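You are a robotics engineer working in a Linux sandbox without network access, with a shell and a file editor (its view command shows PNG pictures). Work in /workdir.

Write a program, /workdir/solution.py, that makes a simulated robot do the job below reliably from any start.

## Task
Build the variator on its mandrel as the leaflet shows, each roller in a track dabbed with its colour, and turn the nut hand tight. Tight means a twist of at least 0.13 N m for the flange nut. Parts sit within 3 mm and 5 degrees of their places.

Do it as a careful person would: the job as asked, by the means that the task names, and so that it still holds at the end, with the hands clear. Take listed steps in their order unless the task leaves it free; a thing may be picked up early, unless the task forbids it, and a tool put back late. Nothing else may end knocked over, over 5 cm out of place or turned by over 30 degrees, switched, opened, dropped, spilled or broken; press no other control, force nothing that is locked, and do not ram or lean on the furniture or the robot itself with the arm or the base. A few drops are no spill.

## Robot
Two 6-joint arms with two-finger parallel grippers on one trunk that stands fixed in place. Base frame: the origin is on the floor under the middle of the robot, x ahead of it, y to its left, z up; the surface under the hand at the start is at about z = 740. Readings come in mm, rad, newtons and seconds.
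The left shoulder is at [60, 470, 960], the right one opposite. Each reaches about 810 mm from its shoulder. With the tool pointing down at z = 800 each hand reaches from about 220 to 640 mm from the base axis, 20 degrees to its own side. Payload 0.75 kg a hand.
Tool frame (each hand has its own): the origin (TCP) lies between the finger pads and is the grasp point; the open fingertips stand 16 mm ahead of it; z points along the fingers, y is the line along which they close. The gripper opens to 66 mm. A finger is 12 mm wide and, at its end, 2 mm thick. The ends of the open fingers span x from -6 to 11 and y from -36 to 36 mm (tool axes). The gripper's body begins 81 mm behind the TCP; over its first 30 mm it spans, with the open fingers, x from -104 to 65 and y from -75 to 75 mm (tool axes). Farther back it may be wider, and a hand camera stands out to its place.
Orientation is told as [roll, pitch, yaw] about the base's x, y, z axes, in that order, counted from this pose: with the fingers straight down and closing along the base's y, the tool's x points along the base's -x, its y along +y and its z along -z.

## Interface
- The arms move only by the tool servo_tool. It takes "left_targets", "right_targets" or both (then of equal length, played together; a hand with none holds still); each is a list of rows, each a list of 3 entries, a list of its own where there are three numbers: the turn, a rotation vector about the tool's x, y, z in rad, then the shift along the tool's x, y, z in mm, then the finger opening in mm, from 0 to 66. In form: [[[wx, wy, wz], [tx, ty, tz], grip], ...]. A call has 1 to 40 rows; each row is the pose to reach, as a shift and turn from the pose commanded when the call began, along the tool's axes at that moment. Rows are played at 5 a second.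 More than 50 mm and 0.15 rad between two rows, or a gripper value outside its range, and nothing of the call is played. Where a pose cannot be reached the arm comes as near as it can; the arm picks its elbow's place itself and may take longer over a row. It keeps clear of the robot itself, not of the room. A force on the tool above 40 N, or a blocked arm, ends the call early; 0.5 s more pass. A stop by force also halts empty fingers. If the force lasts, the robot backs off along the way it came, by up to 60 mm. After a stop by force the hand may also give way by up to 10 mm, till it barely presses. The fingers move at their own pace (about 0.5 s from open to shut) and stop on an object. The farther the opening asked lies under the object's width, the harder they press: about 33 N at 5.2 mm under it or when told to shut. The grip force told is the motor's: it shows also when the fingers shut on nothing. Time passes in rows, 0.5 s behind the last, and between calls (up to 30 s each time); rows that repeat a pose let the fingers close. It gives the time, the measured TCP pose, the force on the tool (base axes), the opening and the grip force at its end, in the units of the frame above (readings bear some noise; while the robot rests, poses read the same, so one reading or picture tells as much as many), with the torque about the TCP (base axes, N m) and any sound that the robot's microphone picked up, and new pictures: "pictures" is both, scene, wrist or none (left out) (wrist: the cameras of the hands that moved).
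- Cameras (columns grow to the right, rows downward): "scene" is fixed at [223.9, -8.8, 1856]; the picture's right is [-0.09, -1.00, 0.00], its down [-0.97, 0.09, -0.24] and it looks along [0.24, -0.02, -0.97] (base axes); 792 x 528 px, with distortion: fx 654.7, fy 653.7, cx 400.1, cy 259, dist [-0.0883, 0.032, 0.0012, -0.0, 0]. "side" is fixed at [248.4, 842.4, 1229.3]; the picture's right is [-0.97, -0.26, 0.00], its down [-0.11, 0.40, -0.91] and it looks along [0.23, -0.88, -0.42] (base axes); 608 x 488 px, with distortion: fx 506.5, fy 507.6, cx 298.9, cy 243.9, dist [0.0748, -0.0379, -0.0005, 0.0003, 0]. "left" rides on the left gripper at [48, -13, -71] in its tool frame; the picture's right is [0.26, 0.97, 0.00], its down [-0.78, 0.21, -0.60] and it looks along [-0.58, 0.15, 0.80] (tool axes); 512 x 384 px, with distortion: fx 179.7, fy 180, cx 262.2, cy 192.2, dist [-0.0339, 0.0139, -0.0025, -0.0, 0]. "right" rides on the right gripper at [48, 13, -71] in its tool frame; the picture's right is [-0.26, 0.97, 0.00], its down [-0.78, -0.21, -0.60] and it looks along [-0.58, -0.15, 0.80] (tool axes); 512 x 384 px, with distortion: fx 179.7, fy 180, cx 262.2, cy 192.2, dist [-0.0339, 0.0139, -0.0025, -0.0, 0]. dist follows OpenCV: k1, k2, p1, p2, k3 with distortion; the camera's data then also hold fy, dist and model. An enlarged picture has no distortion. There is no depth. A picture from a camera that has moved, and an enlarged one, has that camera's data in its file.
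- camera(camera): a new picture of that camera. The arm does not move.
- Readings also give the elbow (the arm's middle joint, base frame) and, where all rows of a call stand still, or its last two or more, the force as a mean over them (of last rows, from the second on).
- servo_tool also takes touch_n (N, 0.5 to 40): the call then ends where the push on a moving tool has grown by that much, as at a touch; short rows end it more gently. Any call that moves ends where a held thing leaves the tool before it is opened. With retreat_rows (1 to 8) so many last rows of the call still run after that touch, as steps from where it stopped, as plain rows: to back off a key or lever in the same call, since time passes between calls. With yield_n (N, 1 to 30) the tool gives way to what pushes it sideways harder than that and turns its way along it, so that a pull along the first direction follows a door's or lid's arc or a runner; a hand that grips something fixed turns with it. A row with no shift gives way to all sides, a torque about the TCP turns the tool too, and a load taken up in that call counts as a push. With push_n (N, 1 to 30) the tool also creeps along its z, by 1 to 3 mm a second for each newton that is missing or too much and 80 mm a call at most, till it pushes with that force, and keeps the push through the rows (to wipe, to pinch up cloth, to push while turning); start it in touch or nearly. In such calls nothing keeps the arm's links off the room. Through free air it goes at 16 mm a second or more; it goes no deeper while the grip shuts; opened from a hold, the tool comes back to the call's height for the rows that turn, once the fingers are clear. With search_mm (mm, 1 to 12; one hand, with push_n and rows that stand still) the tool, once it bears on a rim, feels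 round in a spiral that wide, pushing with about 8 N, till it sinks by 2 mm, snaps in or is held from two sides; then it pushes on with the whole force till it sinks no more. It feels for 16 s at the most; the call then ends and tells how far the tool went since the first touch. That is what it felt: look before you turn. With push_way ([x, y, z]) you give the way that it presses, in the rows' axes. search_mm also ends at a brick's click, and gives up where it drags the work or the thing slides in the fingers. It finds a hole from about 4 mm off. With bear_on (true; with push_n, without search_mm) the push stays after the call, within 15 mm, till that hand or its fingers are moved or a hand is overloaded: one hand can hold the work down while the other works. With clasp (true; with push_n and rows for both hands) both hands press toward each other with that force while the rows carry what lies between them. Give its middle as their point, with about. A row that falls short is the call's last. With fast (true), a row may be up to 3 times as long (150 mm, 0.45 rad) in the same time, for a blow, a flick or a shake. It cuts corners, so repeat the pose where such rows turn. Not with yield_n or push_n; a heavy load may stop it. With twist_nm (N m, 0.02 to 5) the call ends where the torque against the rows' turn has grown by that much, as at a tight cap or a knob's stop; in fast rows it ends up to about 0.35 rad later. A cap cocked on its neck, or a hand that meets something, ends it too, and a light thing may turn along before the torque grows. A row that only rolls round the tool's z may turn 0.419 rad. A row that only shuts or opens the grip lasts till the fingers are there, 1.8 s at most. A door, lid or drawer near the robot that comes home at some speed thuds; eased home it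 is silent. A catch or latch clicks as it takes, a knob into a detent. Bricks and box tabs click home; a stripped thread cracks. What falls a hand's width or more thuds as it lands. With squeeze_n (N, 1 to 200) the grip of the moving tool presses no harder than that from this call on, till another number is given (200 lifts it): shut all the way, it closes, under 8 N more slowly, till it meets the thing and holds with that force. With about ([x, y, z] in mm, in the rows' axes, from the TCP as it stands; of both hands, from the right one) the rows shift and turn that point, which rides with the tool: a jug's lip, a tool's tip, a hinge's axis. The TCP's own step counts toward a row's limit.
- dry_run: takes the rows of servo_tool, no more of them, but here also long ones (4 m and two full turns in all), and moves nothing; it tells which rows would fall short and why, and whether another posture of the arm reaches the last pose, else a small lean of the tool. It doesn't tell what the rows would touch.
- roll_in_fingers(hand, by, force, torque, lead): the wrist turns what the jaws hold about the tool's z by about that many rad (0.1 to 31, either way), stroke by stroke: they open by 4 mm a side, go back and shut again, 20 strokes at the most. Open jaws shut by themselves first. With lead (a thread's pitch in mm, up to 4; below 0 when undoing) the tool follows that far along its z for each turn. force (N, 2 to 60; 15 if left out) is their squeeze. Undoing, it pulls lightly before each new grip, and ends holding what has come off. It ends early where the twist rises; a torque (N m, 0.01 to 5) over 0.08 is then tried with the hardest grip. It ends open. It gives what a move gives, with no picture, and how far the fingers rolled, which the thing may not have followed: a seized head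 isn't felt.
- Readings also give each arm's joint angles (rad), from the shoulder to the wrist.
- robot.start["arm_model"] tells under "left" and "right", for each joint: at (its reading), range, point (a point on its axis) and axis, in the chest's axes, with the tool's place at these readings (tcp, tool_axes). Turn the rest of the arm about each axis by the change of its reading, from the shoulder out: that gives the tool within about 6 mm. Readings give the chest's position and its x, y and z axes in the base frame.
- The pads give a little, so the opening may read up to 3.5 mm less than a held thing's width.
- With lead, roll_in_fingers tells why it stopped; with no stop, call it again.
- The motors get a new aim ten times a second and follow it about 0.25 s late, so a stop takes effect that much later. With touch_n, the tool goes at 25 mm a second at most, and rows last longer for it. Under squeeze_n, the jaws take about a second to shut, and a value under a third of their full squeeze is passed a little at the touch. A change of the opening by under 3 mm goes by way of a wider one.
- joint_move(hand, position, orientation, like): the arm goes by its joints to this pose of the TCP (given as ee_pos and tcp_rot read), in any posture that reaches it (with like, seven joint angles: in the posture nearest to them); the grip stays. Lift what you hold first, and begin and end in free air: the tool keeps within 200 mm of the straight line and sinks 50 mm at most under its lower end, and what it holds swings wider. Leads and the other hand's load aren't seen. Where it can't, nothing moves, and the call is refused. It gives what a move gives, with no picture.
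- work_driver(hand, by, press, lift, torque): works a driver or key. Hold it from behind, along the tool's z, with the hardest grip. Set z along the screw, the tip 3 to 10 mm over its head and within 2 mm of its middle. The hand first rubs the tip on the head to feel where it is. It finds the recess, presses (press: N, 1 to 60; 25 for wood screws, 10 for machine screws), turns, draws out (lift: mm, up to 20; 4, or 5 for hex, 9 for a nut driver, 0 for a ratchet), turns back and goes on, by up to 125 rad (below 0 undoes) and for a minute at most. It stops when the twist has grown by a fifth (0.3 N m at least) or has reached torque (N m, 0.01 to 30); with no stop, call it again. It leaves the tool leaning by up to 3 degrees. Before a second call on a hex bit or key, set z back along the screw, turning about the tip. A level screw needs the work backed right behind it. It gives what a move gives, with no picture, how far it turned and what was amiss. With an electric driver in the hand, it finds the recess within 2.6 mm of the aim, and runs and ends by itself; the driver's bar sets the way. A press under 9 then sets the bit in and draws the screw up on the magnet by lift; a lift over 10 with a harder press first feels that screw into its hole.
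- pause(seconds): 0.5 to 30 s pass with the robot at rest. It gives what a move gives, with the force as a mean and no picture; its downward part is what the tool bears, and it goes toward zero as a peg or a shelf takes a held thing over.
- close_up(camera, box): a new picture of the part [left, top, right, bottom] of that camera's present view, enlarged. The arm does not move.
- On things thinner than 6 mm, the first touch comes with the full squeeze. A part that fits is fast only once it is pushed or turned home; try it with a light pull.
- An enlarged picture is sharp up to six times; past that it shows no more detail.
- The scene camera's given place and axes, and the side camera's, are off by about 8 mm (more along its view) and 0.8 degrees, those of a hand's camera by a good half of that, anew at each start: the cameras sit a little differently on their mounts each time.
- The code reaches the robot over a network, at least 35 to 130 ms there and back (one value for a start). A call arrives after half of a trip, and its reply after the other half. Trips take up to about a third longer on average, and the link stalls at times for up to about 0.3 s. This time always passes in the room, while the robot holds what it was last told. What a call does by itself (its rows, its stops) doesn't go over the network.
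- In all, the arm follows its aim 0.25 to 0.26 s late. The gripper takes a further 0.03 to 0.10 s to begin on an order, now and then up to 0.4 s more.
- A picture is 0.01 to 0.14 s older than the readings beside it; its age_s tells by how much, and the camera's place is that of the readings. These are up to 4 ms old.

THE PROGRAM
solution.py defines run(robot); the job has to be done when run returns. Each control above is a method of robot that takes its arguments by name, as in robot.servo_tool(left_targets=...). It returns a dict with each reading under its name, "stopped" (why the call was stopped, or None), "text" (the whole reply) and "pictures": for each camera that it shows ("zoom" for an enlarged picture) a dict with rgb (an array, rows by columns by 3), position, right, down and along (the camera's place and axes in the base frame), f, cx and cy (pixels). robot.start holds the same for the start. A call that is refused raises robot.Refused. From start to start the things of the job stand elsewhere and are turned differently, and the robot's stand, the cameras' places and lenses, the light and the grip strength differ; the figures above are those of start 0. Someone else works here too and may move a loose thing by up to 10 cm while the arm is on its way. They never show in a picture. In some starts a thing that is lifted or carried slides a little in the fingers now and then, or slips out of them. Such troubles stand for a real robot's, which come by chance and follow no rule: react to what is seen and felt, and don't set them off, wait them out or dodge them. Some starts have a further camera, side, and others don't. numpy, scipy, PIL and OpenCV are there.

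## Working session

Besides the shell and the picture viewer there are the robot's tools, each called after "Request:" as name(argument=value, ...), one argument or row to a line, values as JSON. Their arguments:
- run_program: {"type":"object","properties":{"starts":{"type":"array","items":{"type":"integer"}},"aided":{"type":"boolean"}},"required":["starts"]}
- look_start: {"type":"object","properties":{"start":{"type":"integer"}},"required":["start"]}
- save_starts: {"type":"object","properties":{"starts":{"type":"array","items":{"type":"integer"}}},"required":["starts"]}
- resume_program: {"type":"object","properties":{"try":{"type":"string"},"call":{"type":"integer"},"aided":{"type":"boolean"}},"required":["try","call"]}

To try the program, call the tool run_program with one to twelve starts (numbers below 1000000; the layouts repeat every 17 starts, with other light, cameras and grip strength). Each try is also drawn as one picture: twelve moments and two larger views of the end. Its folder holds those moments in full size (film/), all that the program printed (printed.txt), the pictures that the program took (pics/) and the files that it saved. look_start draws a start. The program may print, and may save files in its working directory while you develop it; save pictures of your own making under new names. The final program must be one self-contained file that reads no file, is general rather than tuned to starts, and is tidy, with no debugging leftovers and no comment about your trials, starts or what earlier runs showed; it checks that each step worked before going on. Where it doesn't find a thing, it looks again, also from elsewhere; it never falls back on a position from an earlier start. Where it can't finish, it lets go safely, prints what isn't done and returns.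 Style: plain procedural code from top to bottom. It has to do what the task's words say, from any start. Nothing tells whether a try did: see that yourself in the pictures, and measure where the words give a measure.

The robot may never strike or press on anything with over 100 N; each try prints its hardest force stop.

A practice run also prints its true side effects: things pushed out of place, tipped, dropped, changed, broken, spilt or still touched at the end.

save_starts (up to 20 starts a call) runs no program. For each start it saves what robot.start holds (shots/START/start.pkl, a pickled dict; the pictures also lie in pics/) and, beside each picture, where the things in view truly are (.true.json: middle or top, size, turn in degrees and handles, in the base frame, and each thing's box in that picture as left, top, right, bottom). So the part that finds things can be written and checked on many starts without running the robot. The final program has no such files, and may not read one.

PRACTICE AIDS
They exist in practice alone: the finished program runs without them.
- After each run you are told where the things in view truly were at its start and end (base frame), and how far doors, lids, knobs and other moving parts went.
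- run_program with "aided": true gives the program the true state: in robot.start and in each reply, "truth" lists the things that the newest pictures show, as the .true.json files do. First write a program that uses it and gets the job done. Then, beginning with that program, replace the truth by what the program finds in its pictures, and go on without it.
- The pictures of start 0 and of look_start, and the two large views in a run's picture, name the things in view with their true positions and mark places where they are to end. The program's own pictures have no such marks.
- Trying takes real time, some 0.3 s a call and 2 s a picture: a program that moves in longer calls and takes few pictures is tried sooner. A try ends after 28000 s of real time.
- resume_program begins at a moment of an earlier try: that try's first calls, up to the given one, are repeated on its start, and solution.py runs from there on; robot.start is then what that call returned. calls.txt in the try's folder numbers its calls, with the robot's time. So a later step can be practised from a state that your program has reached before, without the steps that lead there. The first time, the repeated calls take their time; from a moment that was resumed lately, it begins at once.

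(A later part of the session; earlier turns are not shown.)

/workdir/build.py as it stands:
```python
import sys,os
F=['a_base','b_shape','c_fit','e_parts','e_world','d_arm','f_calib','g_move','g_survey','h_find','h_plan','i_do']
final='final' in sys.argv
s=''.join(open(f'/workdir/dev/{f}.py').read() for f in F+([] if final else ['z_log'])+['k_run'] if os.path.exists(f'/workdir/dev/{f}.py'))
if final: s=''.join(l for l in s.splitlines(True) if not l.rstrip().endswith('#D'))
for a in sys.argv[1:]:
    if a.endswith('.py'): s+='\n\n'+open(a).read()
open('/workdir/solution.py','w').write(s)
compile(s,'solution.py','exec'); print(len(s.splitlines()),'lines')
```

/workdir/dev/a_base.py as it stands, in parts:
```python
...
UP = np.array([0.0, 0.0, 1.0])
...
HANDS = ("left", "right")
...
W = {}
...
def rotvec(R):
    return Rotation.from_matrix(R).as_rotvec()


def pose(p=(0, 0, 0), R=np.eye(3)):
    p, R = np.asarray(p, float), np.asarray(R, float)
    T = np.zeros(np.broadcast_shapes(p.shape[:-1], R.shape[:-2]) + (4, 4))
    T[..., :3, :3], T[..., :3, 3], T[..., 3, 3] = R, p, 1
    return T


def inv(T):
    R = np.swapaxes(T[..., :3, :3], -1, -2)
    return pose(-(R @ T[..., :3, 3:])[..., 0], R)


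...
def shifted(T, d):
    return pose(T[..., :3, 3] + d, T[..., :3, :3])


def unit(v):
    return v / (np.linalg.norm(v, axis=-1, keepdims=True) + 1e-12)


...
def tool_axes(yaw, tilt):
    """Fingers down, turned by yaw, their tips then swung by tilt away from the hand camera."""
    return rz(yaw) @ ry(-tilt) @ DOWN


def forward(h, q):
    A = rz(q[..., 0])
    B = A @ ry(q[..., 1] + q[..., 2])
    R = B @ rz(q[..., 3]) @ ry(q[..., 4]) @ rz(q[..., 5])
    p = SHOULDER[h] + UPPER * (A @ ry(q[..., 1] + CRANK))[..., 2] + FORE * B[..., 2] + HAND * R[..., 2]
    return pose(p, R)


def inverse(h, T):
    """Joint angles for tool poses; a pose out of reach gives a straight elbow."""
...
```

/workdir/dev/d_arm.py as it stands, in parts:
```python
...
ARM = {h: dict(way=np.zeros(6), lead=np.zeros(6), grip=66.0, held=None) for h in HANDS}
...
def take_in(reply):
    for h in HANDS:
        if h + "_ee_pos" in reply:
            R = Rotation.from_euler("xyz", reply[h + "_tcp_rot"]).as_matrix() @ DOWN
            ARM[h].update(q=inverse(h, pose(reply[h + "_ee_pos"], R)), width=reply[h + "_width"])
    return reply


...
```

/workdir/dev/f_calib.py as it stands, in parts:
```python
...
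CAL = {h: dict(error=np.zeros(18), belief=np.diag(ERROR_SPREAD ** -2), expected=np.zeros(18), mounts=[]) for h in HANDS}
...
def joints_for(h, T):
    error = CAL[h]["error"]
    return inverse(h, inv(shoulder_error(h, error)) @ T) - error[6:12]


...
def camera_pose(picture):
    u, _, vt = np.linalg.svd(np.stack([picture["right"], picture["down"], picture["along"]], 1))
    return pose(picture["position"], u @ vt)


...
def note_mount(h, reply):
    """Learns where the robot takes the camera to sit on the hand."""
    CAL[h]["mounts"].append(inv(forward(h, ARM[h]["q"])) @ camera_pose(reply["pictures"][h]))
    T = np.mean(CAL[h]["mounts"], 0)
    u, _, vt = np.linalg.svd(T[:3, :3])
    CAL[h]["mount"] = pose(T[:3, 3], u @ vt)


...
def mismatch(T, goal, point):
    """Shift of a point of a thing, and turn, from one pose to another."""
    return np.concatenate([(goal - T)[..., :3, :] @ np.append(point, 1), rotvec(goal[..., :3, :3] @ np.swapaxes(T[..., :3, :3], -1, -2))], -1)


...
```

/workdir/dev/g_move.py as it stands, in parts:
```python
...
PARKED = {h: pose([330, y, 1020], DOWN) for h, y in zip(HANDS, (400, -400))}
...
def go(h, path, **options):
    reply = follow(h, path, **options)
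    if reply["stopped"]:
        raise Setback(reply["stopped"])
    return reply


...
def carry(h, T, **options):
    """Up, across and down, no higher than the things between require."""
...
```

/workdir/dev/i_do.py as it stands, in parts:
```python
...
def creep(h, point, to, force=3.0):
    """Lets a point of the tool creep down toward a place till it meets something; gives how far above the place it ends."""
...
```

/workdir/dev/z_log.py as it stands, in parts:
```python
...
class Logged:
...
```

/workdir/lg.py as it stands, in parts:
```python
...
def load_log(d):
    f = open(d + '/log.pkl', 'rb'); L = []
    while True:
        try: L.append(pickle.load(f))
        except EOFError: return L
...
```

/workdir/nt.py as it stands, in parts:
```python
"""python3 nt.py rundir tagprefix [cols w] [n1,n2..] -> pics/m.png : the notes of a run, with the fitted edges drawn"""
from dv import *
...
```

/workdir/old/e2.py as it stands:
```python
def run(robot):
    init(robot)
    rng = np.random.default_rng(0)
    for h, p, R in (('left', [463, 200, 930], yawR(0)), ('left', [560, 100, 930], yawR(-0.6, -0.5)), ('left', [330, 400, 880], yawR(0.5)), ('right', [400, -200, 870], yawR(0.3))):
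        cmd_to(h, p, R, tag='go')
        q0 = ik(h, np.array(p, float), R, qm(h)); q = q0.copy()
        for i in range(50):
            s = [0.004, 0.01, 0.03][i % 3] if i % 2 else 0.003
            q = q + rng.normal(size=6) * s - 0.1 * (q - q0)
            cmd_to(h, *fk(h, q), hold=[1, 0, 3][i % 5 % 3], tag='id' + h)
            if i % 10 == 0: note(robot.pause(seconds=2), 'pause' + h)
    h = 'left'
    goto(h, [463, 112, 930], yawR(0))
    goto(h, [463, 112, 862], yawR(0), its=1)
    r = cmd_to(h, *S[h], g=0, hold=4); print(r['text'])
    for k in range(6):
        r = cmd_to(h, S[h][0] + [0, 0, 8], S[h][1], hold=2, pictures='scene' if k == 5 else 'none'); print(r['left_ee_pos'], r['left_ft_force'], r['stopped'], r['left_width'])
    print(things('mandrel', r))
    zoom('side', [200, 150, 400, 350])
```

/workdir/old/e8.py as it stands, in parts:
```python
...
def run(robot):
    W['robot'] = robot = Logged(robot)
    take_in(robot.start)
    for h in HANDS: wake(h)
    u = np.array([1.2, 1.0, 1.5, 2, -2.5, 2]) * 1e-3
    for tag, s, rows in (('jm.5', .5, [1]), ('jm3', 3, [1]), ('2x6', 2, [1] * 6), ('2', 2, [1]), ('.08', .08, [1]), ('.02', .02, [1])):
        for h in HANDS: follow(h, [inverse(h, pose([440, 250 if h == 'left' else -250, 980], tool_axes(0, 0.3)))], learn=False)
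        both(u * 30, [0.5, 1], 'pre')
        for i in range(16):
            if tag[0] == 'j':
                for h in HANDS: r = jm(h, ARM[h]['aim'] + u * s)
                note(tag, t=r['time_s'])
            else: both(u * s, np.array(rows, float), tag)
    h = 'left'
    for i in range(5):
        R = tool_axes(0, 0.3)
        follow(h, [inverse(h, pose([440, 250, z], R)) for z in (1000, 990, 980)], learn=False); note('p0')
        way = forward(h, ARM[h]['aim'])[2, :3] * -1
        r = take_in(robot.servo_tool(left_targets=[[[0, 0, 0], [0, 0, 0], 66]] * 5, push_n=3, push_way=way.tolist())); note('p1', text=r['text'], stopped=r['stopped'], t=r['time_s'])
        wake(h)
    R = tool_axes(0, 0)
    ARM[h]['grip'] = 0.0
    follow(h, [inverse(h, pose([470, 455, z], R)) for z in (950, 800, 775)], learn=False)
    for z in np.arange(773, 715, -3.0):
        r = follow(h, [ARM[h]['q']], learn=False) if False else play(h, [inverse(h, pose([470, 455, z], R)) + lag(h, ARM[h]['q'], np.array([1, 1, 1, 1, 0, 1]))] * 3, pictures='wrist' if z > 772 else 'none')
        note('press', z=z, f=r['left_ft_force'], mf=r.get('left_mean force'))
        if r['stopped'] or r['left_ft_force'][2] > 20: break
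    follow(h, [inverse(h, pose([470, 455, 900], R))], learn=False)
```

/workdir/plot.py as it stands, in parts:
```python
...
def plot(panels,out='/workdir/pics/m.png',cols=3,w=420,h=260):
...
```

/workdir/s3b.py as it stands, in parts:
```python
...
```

Request:
run_program(
  starts=[46,47],
)

```text
start 46: the program ran to its end; ended at 122 s after 190 calls; force stops 0; side effects: none; picture: runs/020_start46/film.png
truly, at the start (base frame, mm): variator mandrel middle [330.0, 91.0, 809.0], turned -6.0 degrees; copper shim middle [367.0, 386.0, 758.0], turned -92.0 degrees; pulley boss middle [520.0, 399.0, 772.0], turned -4.0 degrees; red restrictor ring middle [362.0, 246.0, 759.0], turned -92.0 degrees; sliding pulley face middle [525.0, 219.0, 771.0], turned -161.0 degrees; yellow roller middle [332.0, -151.0, 758.0], turned -179.0 degrees; blue roller middle [377.0, -150.0, 758.0], turned -179.0 degrees; yellow roller middle [333.0, -199.0, 758.0], turned -179.0 degrees; blue roller middle [378.0, -198.0, 758.0], turned -179.0 degrees; yellow roller middle [334.0, -247.0, 758.0], turned -179.0 degrees; blue roller middle [379.0, -246.0, 758.0], turned -179.0 degrees; ramp plate middle [341.0, -389.0, 749.0], turned 15.0 degrees; nylon slider middle [286.0, -6.0, 747.0], turned -31.0 degrees; nylon slider middle [567.0, -233.0, 756.0], turned -114.0 degrees; nylon slider middle [603.0, -22.0, 747.0], turned 140.0 degrees; starter gear middle [484.0, -287.0, 758.0], turned -89.0 degrees
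truly, at the end (base frame, mm): variator mandrel middle [330.0, 91.0, 809.0], turned -6.0 degrees; copper shim middle [367.0, 386.0, 758.0], turned -92.0 degrees; pulley boss middle [520.0, 399.0, 772.0], turned -4.0 degrees; red restrictor ring middle [362.0, 246.0, 759.0], turned -92.0 degrees; sliding pulley face middle [525.0, 219.0, 771.0], turned -161.0 degrees; yellow roller middle [332.0, -151.0, 758.0], turned -179.0 degrees; blue roller middle [377.0, -150.0, 758.0], turned -179.0 degrees; yellow roller middle [333.0, -199.0, 758.0], turned -179.0 degrees; blue roller middle [378.0, -198.0, 758.0], turned -179.0 degrees; yellow roller middle [334.0, -247.0, 758.0], turned -179.0 degrees; blue roller middle [379.0, -246.0, 758.0], turned -179.0 degrees; ramp plate middle [341.0, -389.0, 749.0], turned 15.0 degrees; nylon slider middle [286.0, -6.0, 747.0], turned -31.0 degrees; nylon slider middle [567.0, -233.0, 756.0], turned -114.0 degrees; nylon slider middle [603.0, -22.0, 747.0], turned 140.0 degrees; starter gear middle [484.0, -287.0, 758.0], turned -89.0 degrees

start 47: the program ran to its end; ended at 127 s after 190 calls; force stops 0; side effects: none; picture: runs/020_start47/film.png
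truly, at the start (base frame, mm): variator mandrel middle [358.0, 22.0, 809.0], turned 1.0 degrees; copper shim middle [381.0, 330.0, 758.0], turned -101.0 degrees; pulley boss middle [413.0, 234.0, 772.0], turned 172.0 degrees; red restrictor ring middle [353.0, 193.0, 759.0], turned -101.0 degrees; sliding pulley face middle [550.0, 175.0, 771.0], turned 56.0 degrees; yellow roller middle [347.0, -152.0, 758.0], turned 172.0 degrees; blue roller middle [391.0, -158.0, 758.0], turned 172.0 degrees; yellow roller middle [340.0, -199.0, 758.0], turned 172.0 degrees; blue roller middle [384.0, -206.0, 758.0], turned 172.0 degrees; yellow roller middle [333.0, -247.0, 758.0], turned 172.0 degrees; blue roller middle [377.0, -253.0, 758.0], turned 172.0 degrees; ramp plate middle [488.0, -201.0, 764.0], turned -98.0 degrees; nylon slider middle [631.0, -281.0, 747.0], turned -13.0 degrees; nylon slider middle [411.0, -277.0, 756.0], turned 29.0 degrees; nylon slider middle [564.0, -288.0, 756.0], turned -177.0 degrees; starter gear middle [475.0, -310.0, 758.0], turned -98.0 degrees
truly, at the end (base frame, mm): variator mandrel middle [358.0, 22.0, 809.0], turned 1.0 degrees; copper shim middle [381.0, 330.0, 758.0], turned -101.0 degrees; pulley boss middle [413.0, 234.0, 772.0], turned 172.0 degrees; red restrictor ring middle [353.0, 193.0, 759.0], turned -101.0 degrees; sliding pulley face middle [550.0, 175.0, 771.0], turned 56.0 degrees; yellow roller middle [347.0, -152.0, 758.0], turned 172.0 degrees; blue roller middle [391.0, -158.0, 758.0], turned 172.0 degrees; yellow roller middle [340.0, -199.0, 758.0], turned 172.0 degrees; blue roller middle [384.0, -206.0, 758.0], turned 172.0 degrees; yellow roller middle [333.0, -247.0, 758.0], turned 172.0 degrees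; blue roller middle [377.0, -253.0, 758.0], turned 172.0 degrees; ramp plate middle [488.0, -201.0, 764.0], turned -98.0 degrees; nylon slider middle [631.0, -281.0, 747.0], turned -13.0 degrees; nylon slider middle [411.0, -277.0, 756.0], turned 29.0 degrees; nylon slider middle [564.0, -288.0, 756.0], turned -177.0 degrees; starter gear middle [475.0, -310.0, 758.0], turned -98.0 degrees
```

```bash
cd /workdir; cat > s3a.py <<'E'
from nt import *
np.set_printoptions(precision=2,suppress=True,linewidth=200)
for run in sorted(glob.glob('runs/020*')):
    for name,size,u,out,P,E in pickle.load(open(run+'/steps.pkl','rb')):
        t=np.cross(UP,out); A=np.array([u,unit(t-u*(u@t)),np.cross(u,unit(t-u*(u@t)))])
        d=np.diff(P[:,:3,3],axis=0)@A.T; r=rotvec(P[1:,:3,:3]@np.swapaxes(P[:-1,:3,:3],1,2))*1000
        n=(E-P)[:,:3,3]
        print(run[-2:],name,size,'mean',d.mean(0),'sd',d.std(0),'rot sd',r.std(0),'ee noise',n.std(0), d[:,0] if name[:2]=='cr' else '')
E
python3 s3a.py
```

```text
46 plain 3 mean [ 3.37 -0.29  0.2 ] sd [1.46 0.66 0.3 ] rot sd [1.55 2.34 0.27] ee noise [0.12 0.16 0.1 ] 
46 plain 1 mean [ 0.96 -0.04  0.06] sd [0.84 0.26 0.22] rot sd [0.64 0.96 0.2 ] ee noise [0.08 0.14 0.19] 
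46 plain 0.4 mean [ 0.44  0.11 -0.08] sd [0.53 0.35 0.17] rot sd [0.52 0.78 0.19] ee noise [0.05 0.09 0.04] 
46 touch 3 mean [ 2.91  0.09 -0.13] sd [0.59 0.43 0.39] rot sd [0.59 0.83 0.41] ee noise [0.08 0.12 0.13] 
46 yield 3 mean [ 2.89 -0.04 -0.08] sd [0.46 0.51 0.26] rot sd [0.44 0.62 0.46] ee noise [0.15 0.14 0.11] 
46 twist 3 mean [ 2.86  0.17 -0.02] sd [0.45 0.33 0.28] rot sd [0.45 0.76 0.3 ] ee noise [0.16 0.16 0.17] 
46 rows6 3 mean [ 2.82  0.05 -0.21] sd [0.97 0.87 0.58] rot sd [1.13 1.82 0.8 ] ee noise [0.12 0.09 0.21] 
46 creep1 0 mean [ 1.14  0.1  -0.02] sd [1.06 0.4  0.14] rot sd [0.48 0.74 0.34] ee noise [0.19 0.13 0.09] [-0.01  1.47  2.36  0.07  2.96  0.24  0.07  2.    1.06]
46 creep3 0 mean [ 4.62  0.03 -0.14] sd [2.63 0.43 0.43] rot sd [0.45 0.72 0.33] ee noise [0.13 0.13 0.11] [1.61 4.1  8.55 1.42 4.39 7.53 1.67 4.56 7.79]
47 plain 3 mean [ 3.38 -0.1   0.23] sd [0.67 0.72 0.24] rot sd [0.51 1.05 0.75] ee noise [0.24 0.11 0.14] 
47 plain 1 mean [ 0.92 -0.16 -0.16] sd [0.8  0.47 0.35] rot sd [0.71 1.31 0.32] ee noise [0.13 0.2  0.1 ] 
47 plain 0.4 mean [0.43 0.14 0.  ] sd [0.47 0.14 0.17] rot sd [0.42 0.58 0.31] ee noise [0.15 0.13 0.11] 
47 touch 3 mean [ 2.97  0.01 -0.17] sd [0.63 0.63 0.34] rot sd [0.41 0.76 1.53] ee noise [0.13 0.13 0.13] 
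47 yield 3 mean [ 3.03  0.01 -0.12] sd [0.4  0.68 0.31] rot sd [0.78 1.28 1.24] ee noise [0.15 0.1  0.15] 
47 twist 3 mean [ 2.92 -0.02  0.1 ] sd [0.88 0.57 0.31] rot sd [1.   1.42 0.36] ee noise [0.13 0.17 0.09] 
47 rows6 3 mean [ 2.77  0.12 -0.16] sd [1.22 0.7  0.38] rot sd [1.   1.46 0.59] ee noise [0.09 0.12 0.16] 
47 creep1 0 mean [ 1.19 -0.06 -0.04] sd [0.88 0.33 0.19] rot sd [0.57 0.66 0.35] ee noise [0.12 0.16 0.15] [ 0.14  1.89  1.06  1.14  0.9   1.43  1.1  -0.07  3.1 ]
47 creep3 0 mean [ 4.58 -0.07 -0.16] sd [2.7  0.31 0.28] rot sd [0.5  0.79 0.48] ee noise [0.14 0.17 0.15] [1.02 5.21 8.33 0.93 5.24 7.31 1.4  4.6  7.2 ]
```

```bash
cd /workdir; cat > s3b.py <<'E'
from nt import *
np.set_printoptions(precision=1,suppress=True,linewidth=220,floatmode='fixed')
for run in sorted(glob.glob('runs/020*')):
    for name,size,u,out,P,E in pickle.load(open(run+'/steps.pkl','rb')):
        if (name,size) not in (('plain',0.4),('plain',1),('plain',3),('creep1',0),('yield',3)): continue
        q=inverse('left',P)*1000
        print(run[-2:],name,size)
        for j in (0,1,2,4): print('   j%d'%j,np.diff(q[:,j]), end='')
        print()
E
python3 s3b.py
```

```text
46 plain 3
   j0 [-0.3  3.7  3.5  3.6  2.9  1.5  2.2  2.8  5.0]   j1 [-0.3  0.7 -0.7  0.3 -0.0 -0.1  0.0 -0.2 -0.6]   j2 [ 5.6 14.5 11.9  7.0 13.5 12.3 12.9  3.7 12.1]   j4 [ -8.2 -10.7  -8.7  -7.5 -12.5  -9.0 -10.0  -8.0  -9.8]
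46 plain 1
   j0 [0.3 3.0 0.2 1.5 0.2 0.3 0.9 0.2 1.1]   j1 [-0.5 -0.2 -0.3  0.1 -0.1 -0.6 -1.2  0.3 -0.4]   j2 [2.4 6.1 0.8 5.9 0.8 0.8 6.0 1.7 5.9]   j4 [-2.7 -7.0 -0.9 -4.7 -1.9 -0.2 -4.1 -3.3 -3.3]
46 plain 0.4
   j0 [0.2 0.0 0.4 0.1 1.1 0.2 0.2 3.5 0.1]   j1 [-0.2 -0.4 -0.3 -0.4 -1.2 -0.2 -0.7 -0.1 -0.4]   j2 [0.2 1.6 0.5 0.6 4.6 0.2 3.4 2.6 0.6]   j4 [-0.0 -2.8 -0.1 -0.1 -1.3 -0.0 -3.4 -2.0 -0.1]
46 yield 3
   j0 [2.1 3.9 3.2 2.0 4.2 1.4 5.0 0.8 2.9]   j1 [-2.4 -1.7 -1.9 -0.1 -1.5 -1.6 -2.0 -1.8 -0.1]   j2 [12.9 12.2  9.0  8.6 11.3 10.0 10.7 10.5  7.9]   j4 [ -9.4 -10.8  -8.1  -8.7  -9.2  -9.6  -8.4  -7.8  -8.3]
46 creep1 0
   j0 [0.1 1.7 3.6 0.2 2.2 0.4 0.1 1.2 3.2]   j1 [-0.5 -0.3 -1.6 -0.2 -0.8 -0.4 -0.4 -1.3 -0.4]   j2 [0.4 5.0 8.9 0.2 9.9 1.3 0.6 7.5 2.7]   j4 [ 0.2 -5.0 -9.3 -0.0 -8.0 -1.4 -0.2 -5.3 -2.8]
47 plain 3
   j0 [2.2 3.1 4.7 2.6 3.1 1.9 5.5 0.9 3.5]   j1 [ 1.4  0.2  0.2 -0.3 -0.2  0.2  0.2  0.5 -0.5]   j2 [ 8.5  9.9  4.2 12.1  9.4 12.2 11.8 10.1  8.9]   j4 [ -9.0  -8.4  -4.3  -9.3  -9.1  -9.5  -9.8 -10.0  -7.5]
47 plain 1
   j0 [ 1.2  0.4  0.3  1.3 -0.0  1.1  0.7  0.1  0.1]   j1 [-0.7 -1.6 -0.6  0.2 -1.3 -3.8 -1.7 -0.1 -0.4]   j2 [3.1 4.7 0.8 2.4 8.5 8.6 2.7 6.2 0.6]   j4 [-2.8 -2.8 -1.7 -3.0 -4.9 -4.3 -3.5 -4.5 -1.7]
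47 plain 0.4
   j0 [0.1 1.7 1.6 0.4 0.1 1.3 0.1 1.4 0.2]   j1 [-0.1 -0.6 -0.3 -0.3 -0.4 -0.8 -0.4  0.6 -0.1]   j2 [0.2 1.9 2.8 0.5 0.6 4.3 0.6 2.4 0.2]   j4 [-2.0 -0.6 -3.0 -0.1 -0.1 -3.9 -0.1 -2.9  0.1]
47 yield 3
   j0 [ 3.0 -0.1  2.2  3.2  2.9  5.9  1.8  4.2  2.5]   j1 [-2.9 -3.3 -1.8 -1.2 -1.5  0.1 -1.0 -1.3 -2.0]   j2 [14.1 14.6  8.5 10.8 11.0  8.0  9.3  9.7 12.5]   j4 [-13.3 -10.2  -7.5 -10.6  -8.2  -9.3  -8.6  -7.3 -10.1]
47 creep1 0
   j0 [0.1 1.1 1.7 0.2 1.8 1.3 1.5 0.3 1.5]   j1 [-0.4 -0.4 -0.9 -1.7 -0.8 -0.6 -0.5 -0.2 -1.1]   j2 [ 1.0  6.5  4.2  5.2  3.3  5.0  3.3  0.6 11.4]   j4 [-0.7 -5.6 -3.8 -2.6 -2.9 -4.6 -1.7 -2.2 -9.9]
```

```bash
cd /workdir; cat > x3.py <<'E'
def run(robot):
    robot = Logged(robot)
    W["robot"] = robot
    take_in(robot.start)
    for h in HANDS:
        note_mount(h, robot.start)
    h = 'left'
    carry('right', PARKED['right'])
    T0 = pose([480, 200, 900], tool_axes(-0.6, 0.3))
    def exact():
        p = robot.close_up(camera=h, box=[240, 170, 272, 194])['pictures']['zoom']
        return inverse(h, camera_pose(p) @ inv(CAL[h]['mount']))
    carry(h, shifted(T0, 30 * UP))
    go(h, [joints_for(h, T0)], stride=8)
    aim = ARM[h]['q'] + ARM[h]['lead']
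    R = [(aim, exact())]
    sweep = [1] * 9 + [-1] * 12
    seq = [(4, s) for s in sweep] + [(3, s) for s in sweep] + [(0, 1.3 * s) for s in sweep]
    seq += [(4, s) for s in (8, -7, 7, -7, 7, -6, 6, -6, 6, -5, 5, -5, 5)] + [(3, s) for s in (10, -9, 9, -9, 9, -7, 7, -7, 7)] + [(1, 1)] * 10
    for j, s in seq:
        new = aim + np.eye(6)[j] * s / 1000
        D = inv(forward(h, aim)) @ forward(h, new)
        take_in(robot.servo_tool(left_targets=[[rotvec(D[:3, :3]).tolist(), D[:3, 3].tolist(), 66]] * 2))
        aim = new
        R.append((aim, exact()))
    pickle.dump(R, open('steps.pkl', 'wb'))
E
python3 build.py x3.py
cat > s3c.py <<'E'
from nt import *
import matplotlib; matplotlib.use('Agg'); import matplotlib.pyplot as plt
runs=sorted(glob.glob('runs/021*')); f,ax=plt.subplots(5,1,figsize=(15,11))
for run in runs:
    R=np.array(pickle.load(open(run+'/steps.pkl','rb'))); R=(R-R[0])*1000
    for j in range(5):
        ax[j].plot(R[:,0,j],'k-',lw=.7); ax[j].plot(R[:,1,j],'.-'); ax[j].set_ylabel('j%d'%j); ax[j].grid(True)
plt.tight_layout(); plt.savefig('pics/m.png',dpi=90)
E
```

```text
1920 lines
```

Request:
resume_program(
  try="020_start46",
  call=0,
)

```text
refused: call: 1 to 190 in that try
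```

Request:
run_program(
  starts=[46,47],
)

```text
start 46: the program ran to its end; ended at 108 s after 194 calls; force stops 0; side effects: none; picture: runs/021_start46/film.png
truly, at the start (base frame, mm): variator mandrel middle [330.0, 91.0, 809.0], turned -6.0 degrees; copper shim middle [367.0, 386.0, 758.0], turned -92.0 degrees; pulley boss middle [520.0, 399.0, 772.0], turned -4.0 degrees; red restrictor ring middle [362.0, 246.0, 759.0], turned -92.0 degrees; sliding pulley face middle [525.0, 219.0, 771.0], turned -161.0 degrees; yellow roller middle [332.0, -151.0, 758.0], turned -179.0 degrees; blue roller middle [377.0, -150.0, 758.0], turned -179.0 degrees; yellow roller middle [333.0, -199.0, 758.0], turned -179.0 degrees; blue roller middle [378.0, -198.0, 758.0], turned -179.0 degrees; yellow roller middle [334.0, -247.0, 758.0], turned -179.0 degrees; blue roller middle [379.0, -246.0, 758.0], turned -179.0 degrees; ramp plate middle [341.0, -389.0, 749.0], turned 15.0 degrees; nylon slider middle [286.0, -6.0, 747.0], turned -31.0 degrees; nylon slider middle [567.0, -233.0, 756.0], turned -114.0 degrees; nylon slider middle [603.0, -22.0, 747.0], turned 140.0 degrees; starter gear middle [484.0, -287.0, 758.0], turned -89.0 degrees
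truly, at the end (base frame, mm): variator mandrel middle [330.0, 91.0, 809.0], turned -6.0 degrees; copper shim middle [367.0, 386.0, 758.0], turned -92.0 degrees; pulley boss middle [520.0, 399.0, 772.0], turned -4.0 degrees; red restrictor ring middle [362.0, 246.0, 759.0], turned -92.0 degrees; sliding pulley face middle [525.0, 219.0, 771.0], turned -161.0 degrees; yellow roller middle [332.0, -151.0, 758.0], turned -179.0 degrees; blue roller middle [377.0, -150.0, 758.0], turned -179.0 degrees; yellow roller middle [333.0, -199.0, 758.0], turned -179.0 degrees; blue roller middle [378.0, -198.0, 758.0], turned -179.0 degrees; yellow roller middle [334.0, -247.0, 758.0], turned -179.0 degrees; blue roller middle [379.0, -246.0, 758.0], turned -179.0 degrees; ramp plate middle [341.0, -389.0, 749.0], turned 15.0 degrees; nylon slider middle [286.0, -6.0, 747.0], turned -31.0 degrees; nylon slider middle [567.0, -233.0, 756.0], turned -114.0 degrees; nylon slider middle [603.0, -22.0, 747.0], turned 140.0 degrees; starter gear middle [484.0, -287.0, 758.0], turned -89.0 degrees

start 47: the program ran to its end; ended at 113 s after 194 calls; force stops 0; side effects: none; picture: runs/021_start47/film.png
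truly, at the start (base frame, mm): variator mandrel middle [358.0, 22.0, 809.0], turned 1.0 degrees; copper shim middle [381.0, 330.0, 758.0], turned -101.0 degrees; pulley boss middle [413.0, 234.0, 772.0], turned 172.0 degrees; red restrictor ring middle [353.0, 193.0, 759.0], turned -101.0 degrees; sliding pulley face middle [550.0, 175.0, 771.0], turned 56.0 degrees; yellow roller middle [347.0, -152.0, 758.0], turned 172.0 degrees; blue roller middle [391.0, -158.0, 758.0], turned 172.0 degrees; yellow roller middle [340.0, -199.0, 758.0], turned 172.0 degrees; blue roller middle [384.0, -206.0, 758.0], turned 172.0 degrees; yellow roller middle [333.0, -247.0, 758.0], turned 172.0 degrees; blue roller middle [377.0, -253.0, 758.0], turned 172.0 degrees; ramp plate middle [488.0, -201.0, 764.0], turned -98.0 degrees; nylon slider middle [631.0, -281.0, 747.0], turned -13.0 degrees; nylon slider middle [411.0, -277.0, 756.0], turned 29.0 degrees; nylon slider middle [564.0, -288.0, 756.0], turned -177.0 degrees; starter gear middle [475.0, -310.0, 758.0], turned -98.0 degrees
truly, at the end (base frame, mm): variator mandrel middle [358.0, 22.0, 809.0], turned 1.0 degrees; copper shim middle [381.0, 330.0, 758.0], turned -101.0 degrees; pulley boss middle [413.0, 234.0, 772.0], turned 172.0 degrees; red restrictor ring middle [353.0, 193.0, 759.0], turned -101.0 degrees; sliding pulley face middle [550.0, 175.0, 771.0], turned 56.0 degrees; yellow roller middle [347.0, -152.0, 758.0], turned 172.0 degrees; blue roller middle [391.0, -158.0, 758.0], turned 172.0 degrees; yellow roller middle [340.0, -199.0, 758.0], turned 172.0 degrees; blue roller middle [384.0, -206.0, 758.0], turned 172.0 degrees; yellow roller middle [333.0, -247.0, 758.0], turned 172.0 degrees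; blue roller middle [377.0, -253.0, 758.0], turned 172.0 degrees; ramp plate middle [488.0, -201.0, 764.0], turned -98.0 degrees; nylon slider middle [631.0, -281.0, 747.0], turned -13.0 degrees; nylon slider middle [411.0, -277.0, 756.0], turned 29.0 degrees; nylon slider middle [564.0, -288.0, 756.0], turned -177.0 degrees; starter gear middle [475.0, -310.0, 758.0], turned -98.0 degrees
```

```bash
cd /workdir; python3 s3c.py
```

```text
Traceback (most recent call last):
  File "/workdir/s3c.py", line 2, in <module>
    import matplotlib; matplotlib.use('Agg'); import matplotlib.pyplot as plt
    ^^^^^^^^^^^^^^^^^
ModuleNotFoundError: No module named 'matplotlib'
```

```bash
cd /workdir
cat > s3c.py <<'E'
from nt import *
runs=sorted(glob.glob('runs/021*')); im=np.full((1000,1500,3),255,np.uint8)
for run,col in zip(runs,((200,0,0),(0,0,220))):
    R=np.array(pickle.load(open(run+'/steps.pkl','rb'))); R=(R-R[0])*1000
    for j in range(5):
        for g in range(-10,11,5): cv2.line(im,(0,100+200*j-8*g),(1500,100+200*j-8*g),(220,220,220))
        for k,c in ((0,(0,0,0)),(1,col)):
            P=np.stack([10+15*np.arange(len(R)),100+200*j-8*R[:,k,j]],1).astype(np.int32); cv2.polylines(im,[P],False,c,1,cv2.LINE_AA)
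            for p in P: cv2.circle(im,tuple(p.tolist()),2,c,-1)
        cv2.putText(im,'j%d'%j,(5,30+200*j),0,.7,(0,0,0))
cv2.imwrite('pics/m.png',im)
E
python3 s3c.py
```

```text
(no output)
```

View /workdir/pics/m.png

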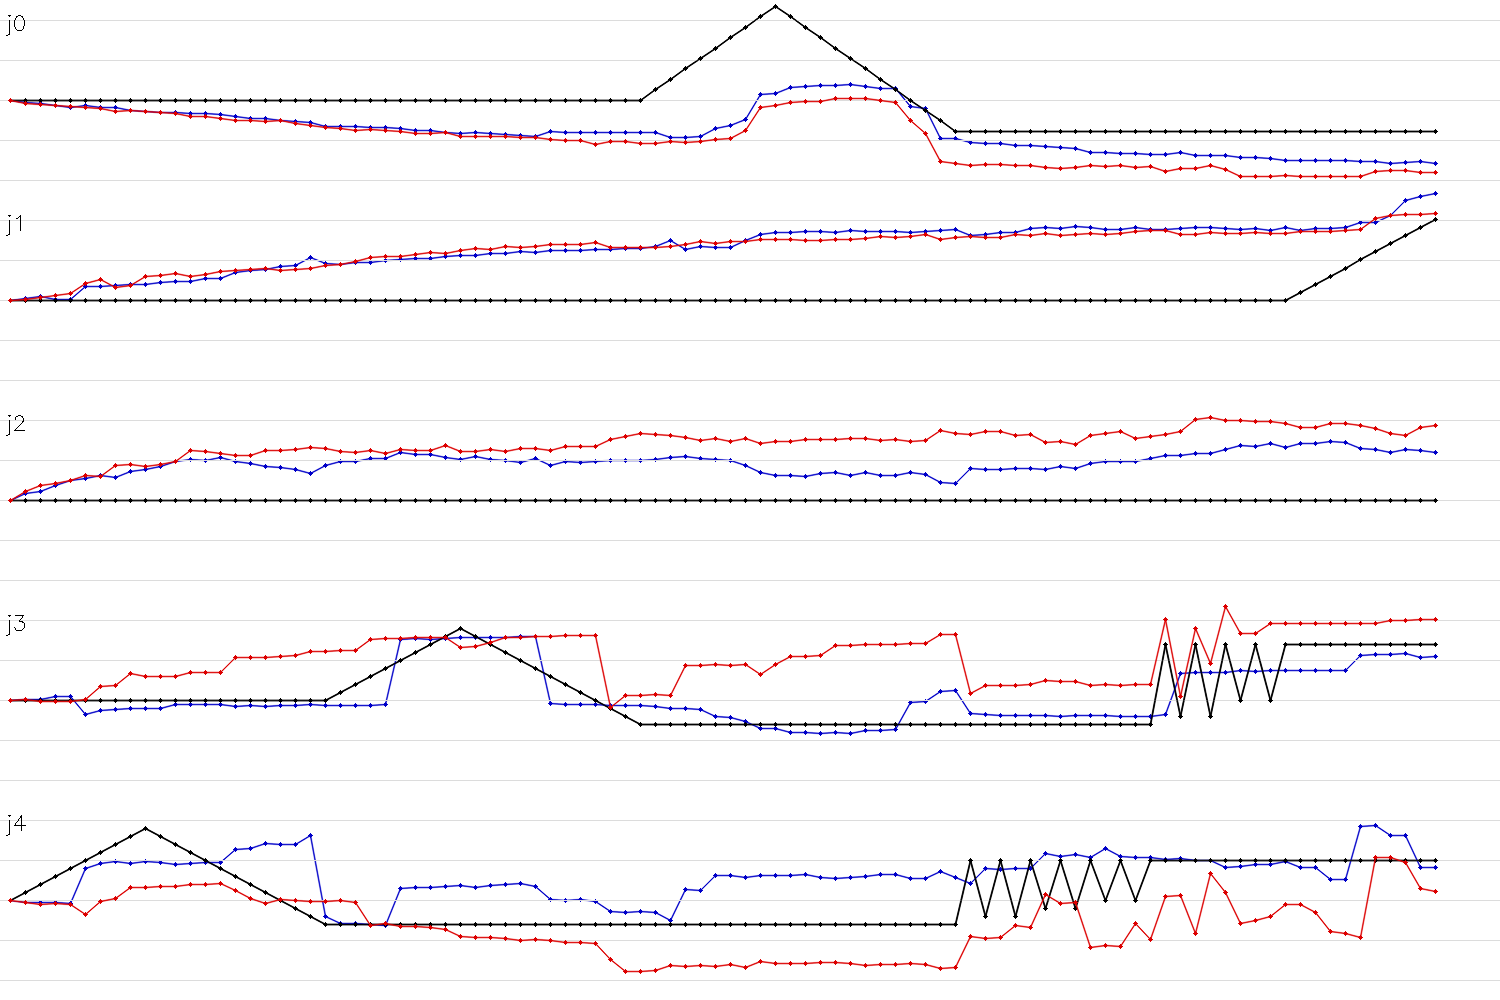

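```bash
cd /workdir; cat > s3d.py <<'E'
from nt import *
runs=sorted(glob.glob('runs/021*')); im=np.full((1000,1500,3),255,np.uint8)
for run,col in zip(runs,((200,0,0),(0,0,220))):
    R=np.array(pickle.load(open(run+'/steps.pkl','rb')))
    L=[d for d in load_log(run) if d['tag']=='servo_tool'][-len(R):]
    tau=[]
    for d,q in zip(L,R[:,1]):
        P=forward('left',q+1e-5*np.eye(7,6,-1)); J=mismatch(P[0],P[1:],np.zeros(3))/1e-5
        F=np.array(d.get('left_mean force',d['left_ft_force']))
        tau.append(-(J[:,:3]@F/1000+J[:,3:]@d['left_wrist_torque']))
    tau=np.array(tau); e=(R[:,0]-R[:,1])*1000
    for j in range(5):
        k=np.polyfit(e[:,j],tau[:,j],1); print(run[-2:],j,k,np.corrcoef(e[:,j],tau[:,j])[0,1],tau[:,j].min(),tau[:,j].max())
        sc=[5,3,4,12,12][j]
        for g in range(-10,11,5): cv2.line(im,(0,100+200*j-8*g),(1500,100+200*j-8*g),(220,220,220))
        for y,c in ((e[:,j]-e[:,j].mean(),(col[0]//2+127,170,col[2]//2+127)),(sc*(tau[:,j]-tau[:,j].mean()),col)):
            P=np.stack([10+15*np.arange(len(R)),100+200*j-8*y],1).astype(np.int32); cv2.polylines(im,[P],False,c,1,cv2.LINE_AA)
        cv2.putText(im,'j%d'%j,(5,30+200*j),0,.7,(0,0,0))
cv2.imwrite('pics/m.png',im)
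print(L[30]['text'])
E
python3 s3d.py
```

```text
46 0 [ 0.06 -0.06] 0.5045601679705574 -0.8244114111945725 0.6086280530099847
46 1 [0.11 1.95] 0.5778139851328167 -0.6455516292850233 1.5888489326616175
46 2 [0.04 0.3 ] 0.06313200505574557 -2.3861888388348187 2.432640458015817
46 3 [ 0.01 -0.05] 0.1418606920443219 -0.24138091406494508 0.18943684649331435
46 4 [0.1  0.13] 0.6949527728467945 -1.4360459983265788 1.209634164877606
47 0 [ 0.05 -0.16] 0.4530617379546095 -0.9406610303744434 0.6082825849532052
47 1 [0.11 1.78] 0.5285480553003653 -1.1370927112113023 1.806402987799369
47 2 [0.15 1.36] 0.2978141428544666 -3.046693420580015 2.2292026753955807
47 3 [-0.   -0.05] -0.008315839178816169 -0.3126319006852459 0.11828926017057631
47 4 [ 0.08 -0.33] 0.5121052953153451 -1.7021695556720549 1.129466134879077
time_s: 40.6
left_ee_pos: [480.4, 200.5, 895.9]
left_tcp_rot: [0.013, -0.293, -0.616]
left_ft_force: [0.6, 0.0, 2.0]
left_wrist_torque: [0.07, 0.16, 0.0]
left_width: 65.9
left_grasp_force: 0.1
left_joint angles: [0.569, 0.394, 0.0, 1.614, 0.002, 0.841, -0.047]
left_elbow: [200.7, 377.9, 1215.4]
right_ee_pos: [328.5, -399.5, 1021.7]
right_tcp_rot: [0.009, -0.009, -0.002]
right_ft_force: [-1.4, 0.3, 0.4]
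right_wrist_torque: [-0.01, 0.03, 0.0]
right_width: 66.1
right_grasp_force: 0.0
right_joint angles: [0.251, -0.265, 0.0, 1.983, 0.007, 1.415, 0.25]
right_elbow: [37.0, -472.7, 1265.5]
left joints allow a turn about the tool's z of: [2.967, -2.967]
chest position: [-0.1, -0.0, 960.1]
chest axes: [[1.0, 0.0, 0.0], [0.0, 1.0, 0.0], [0.0, 0.0, 1.0]]
```

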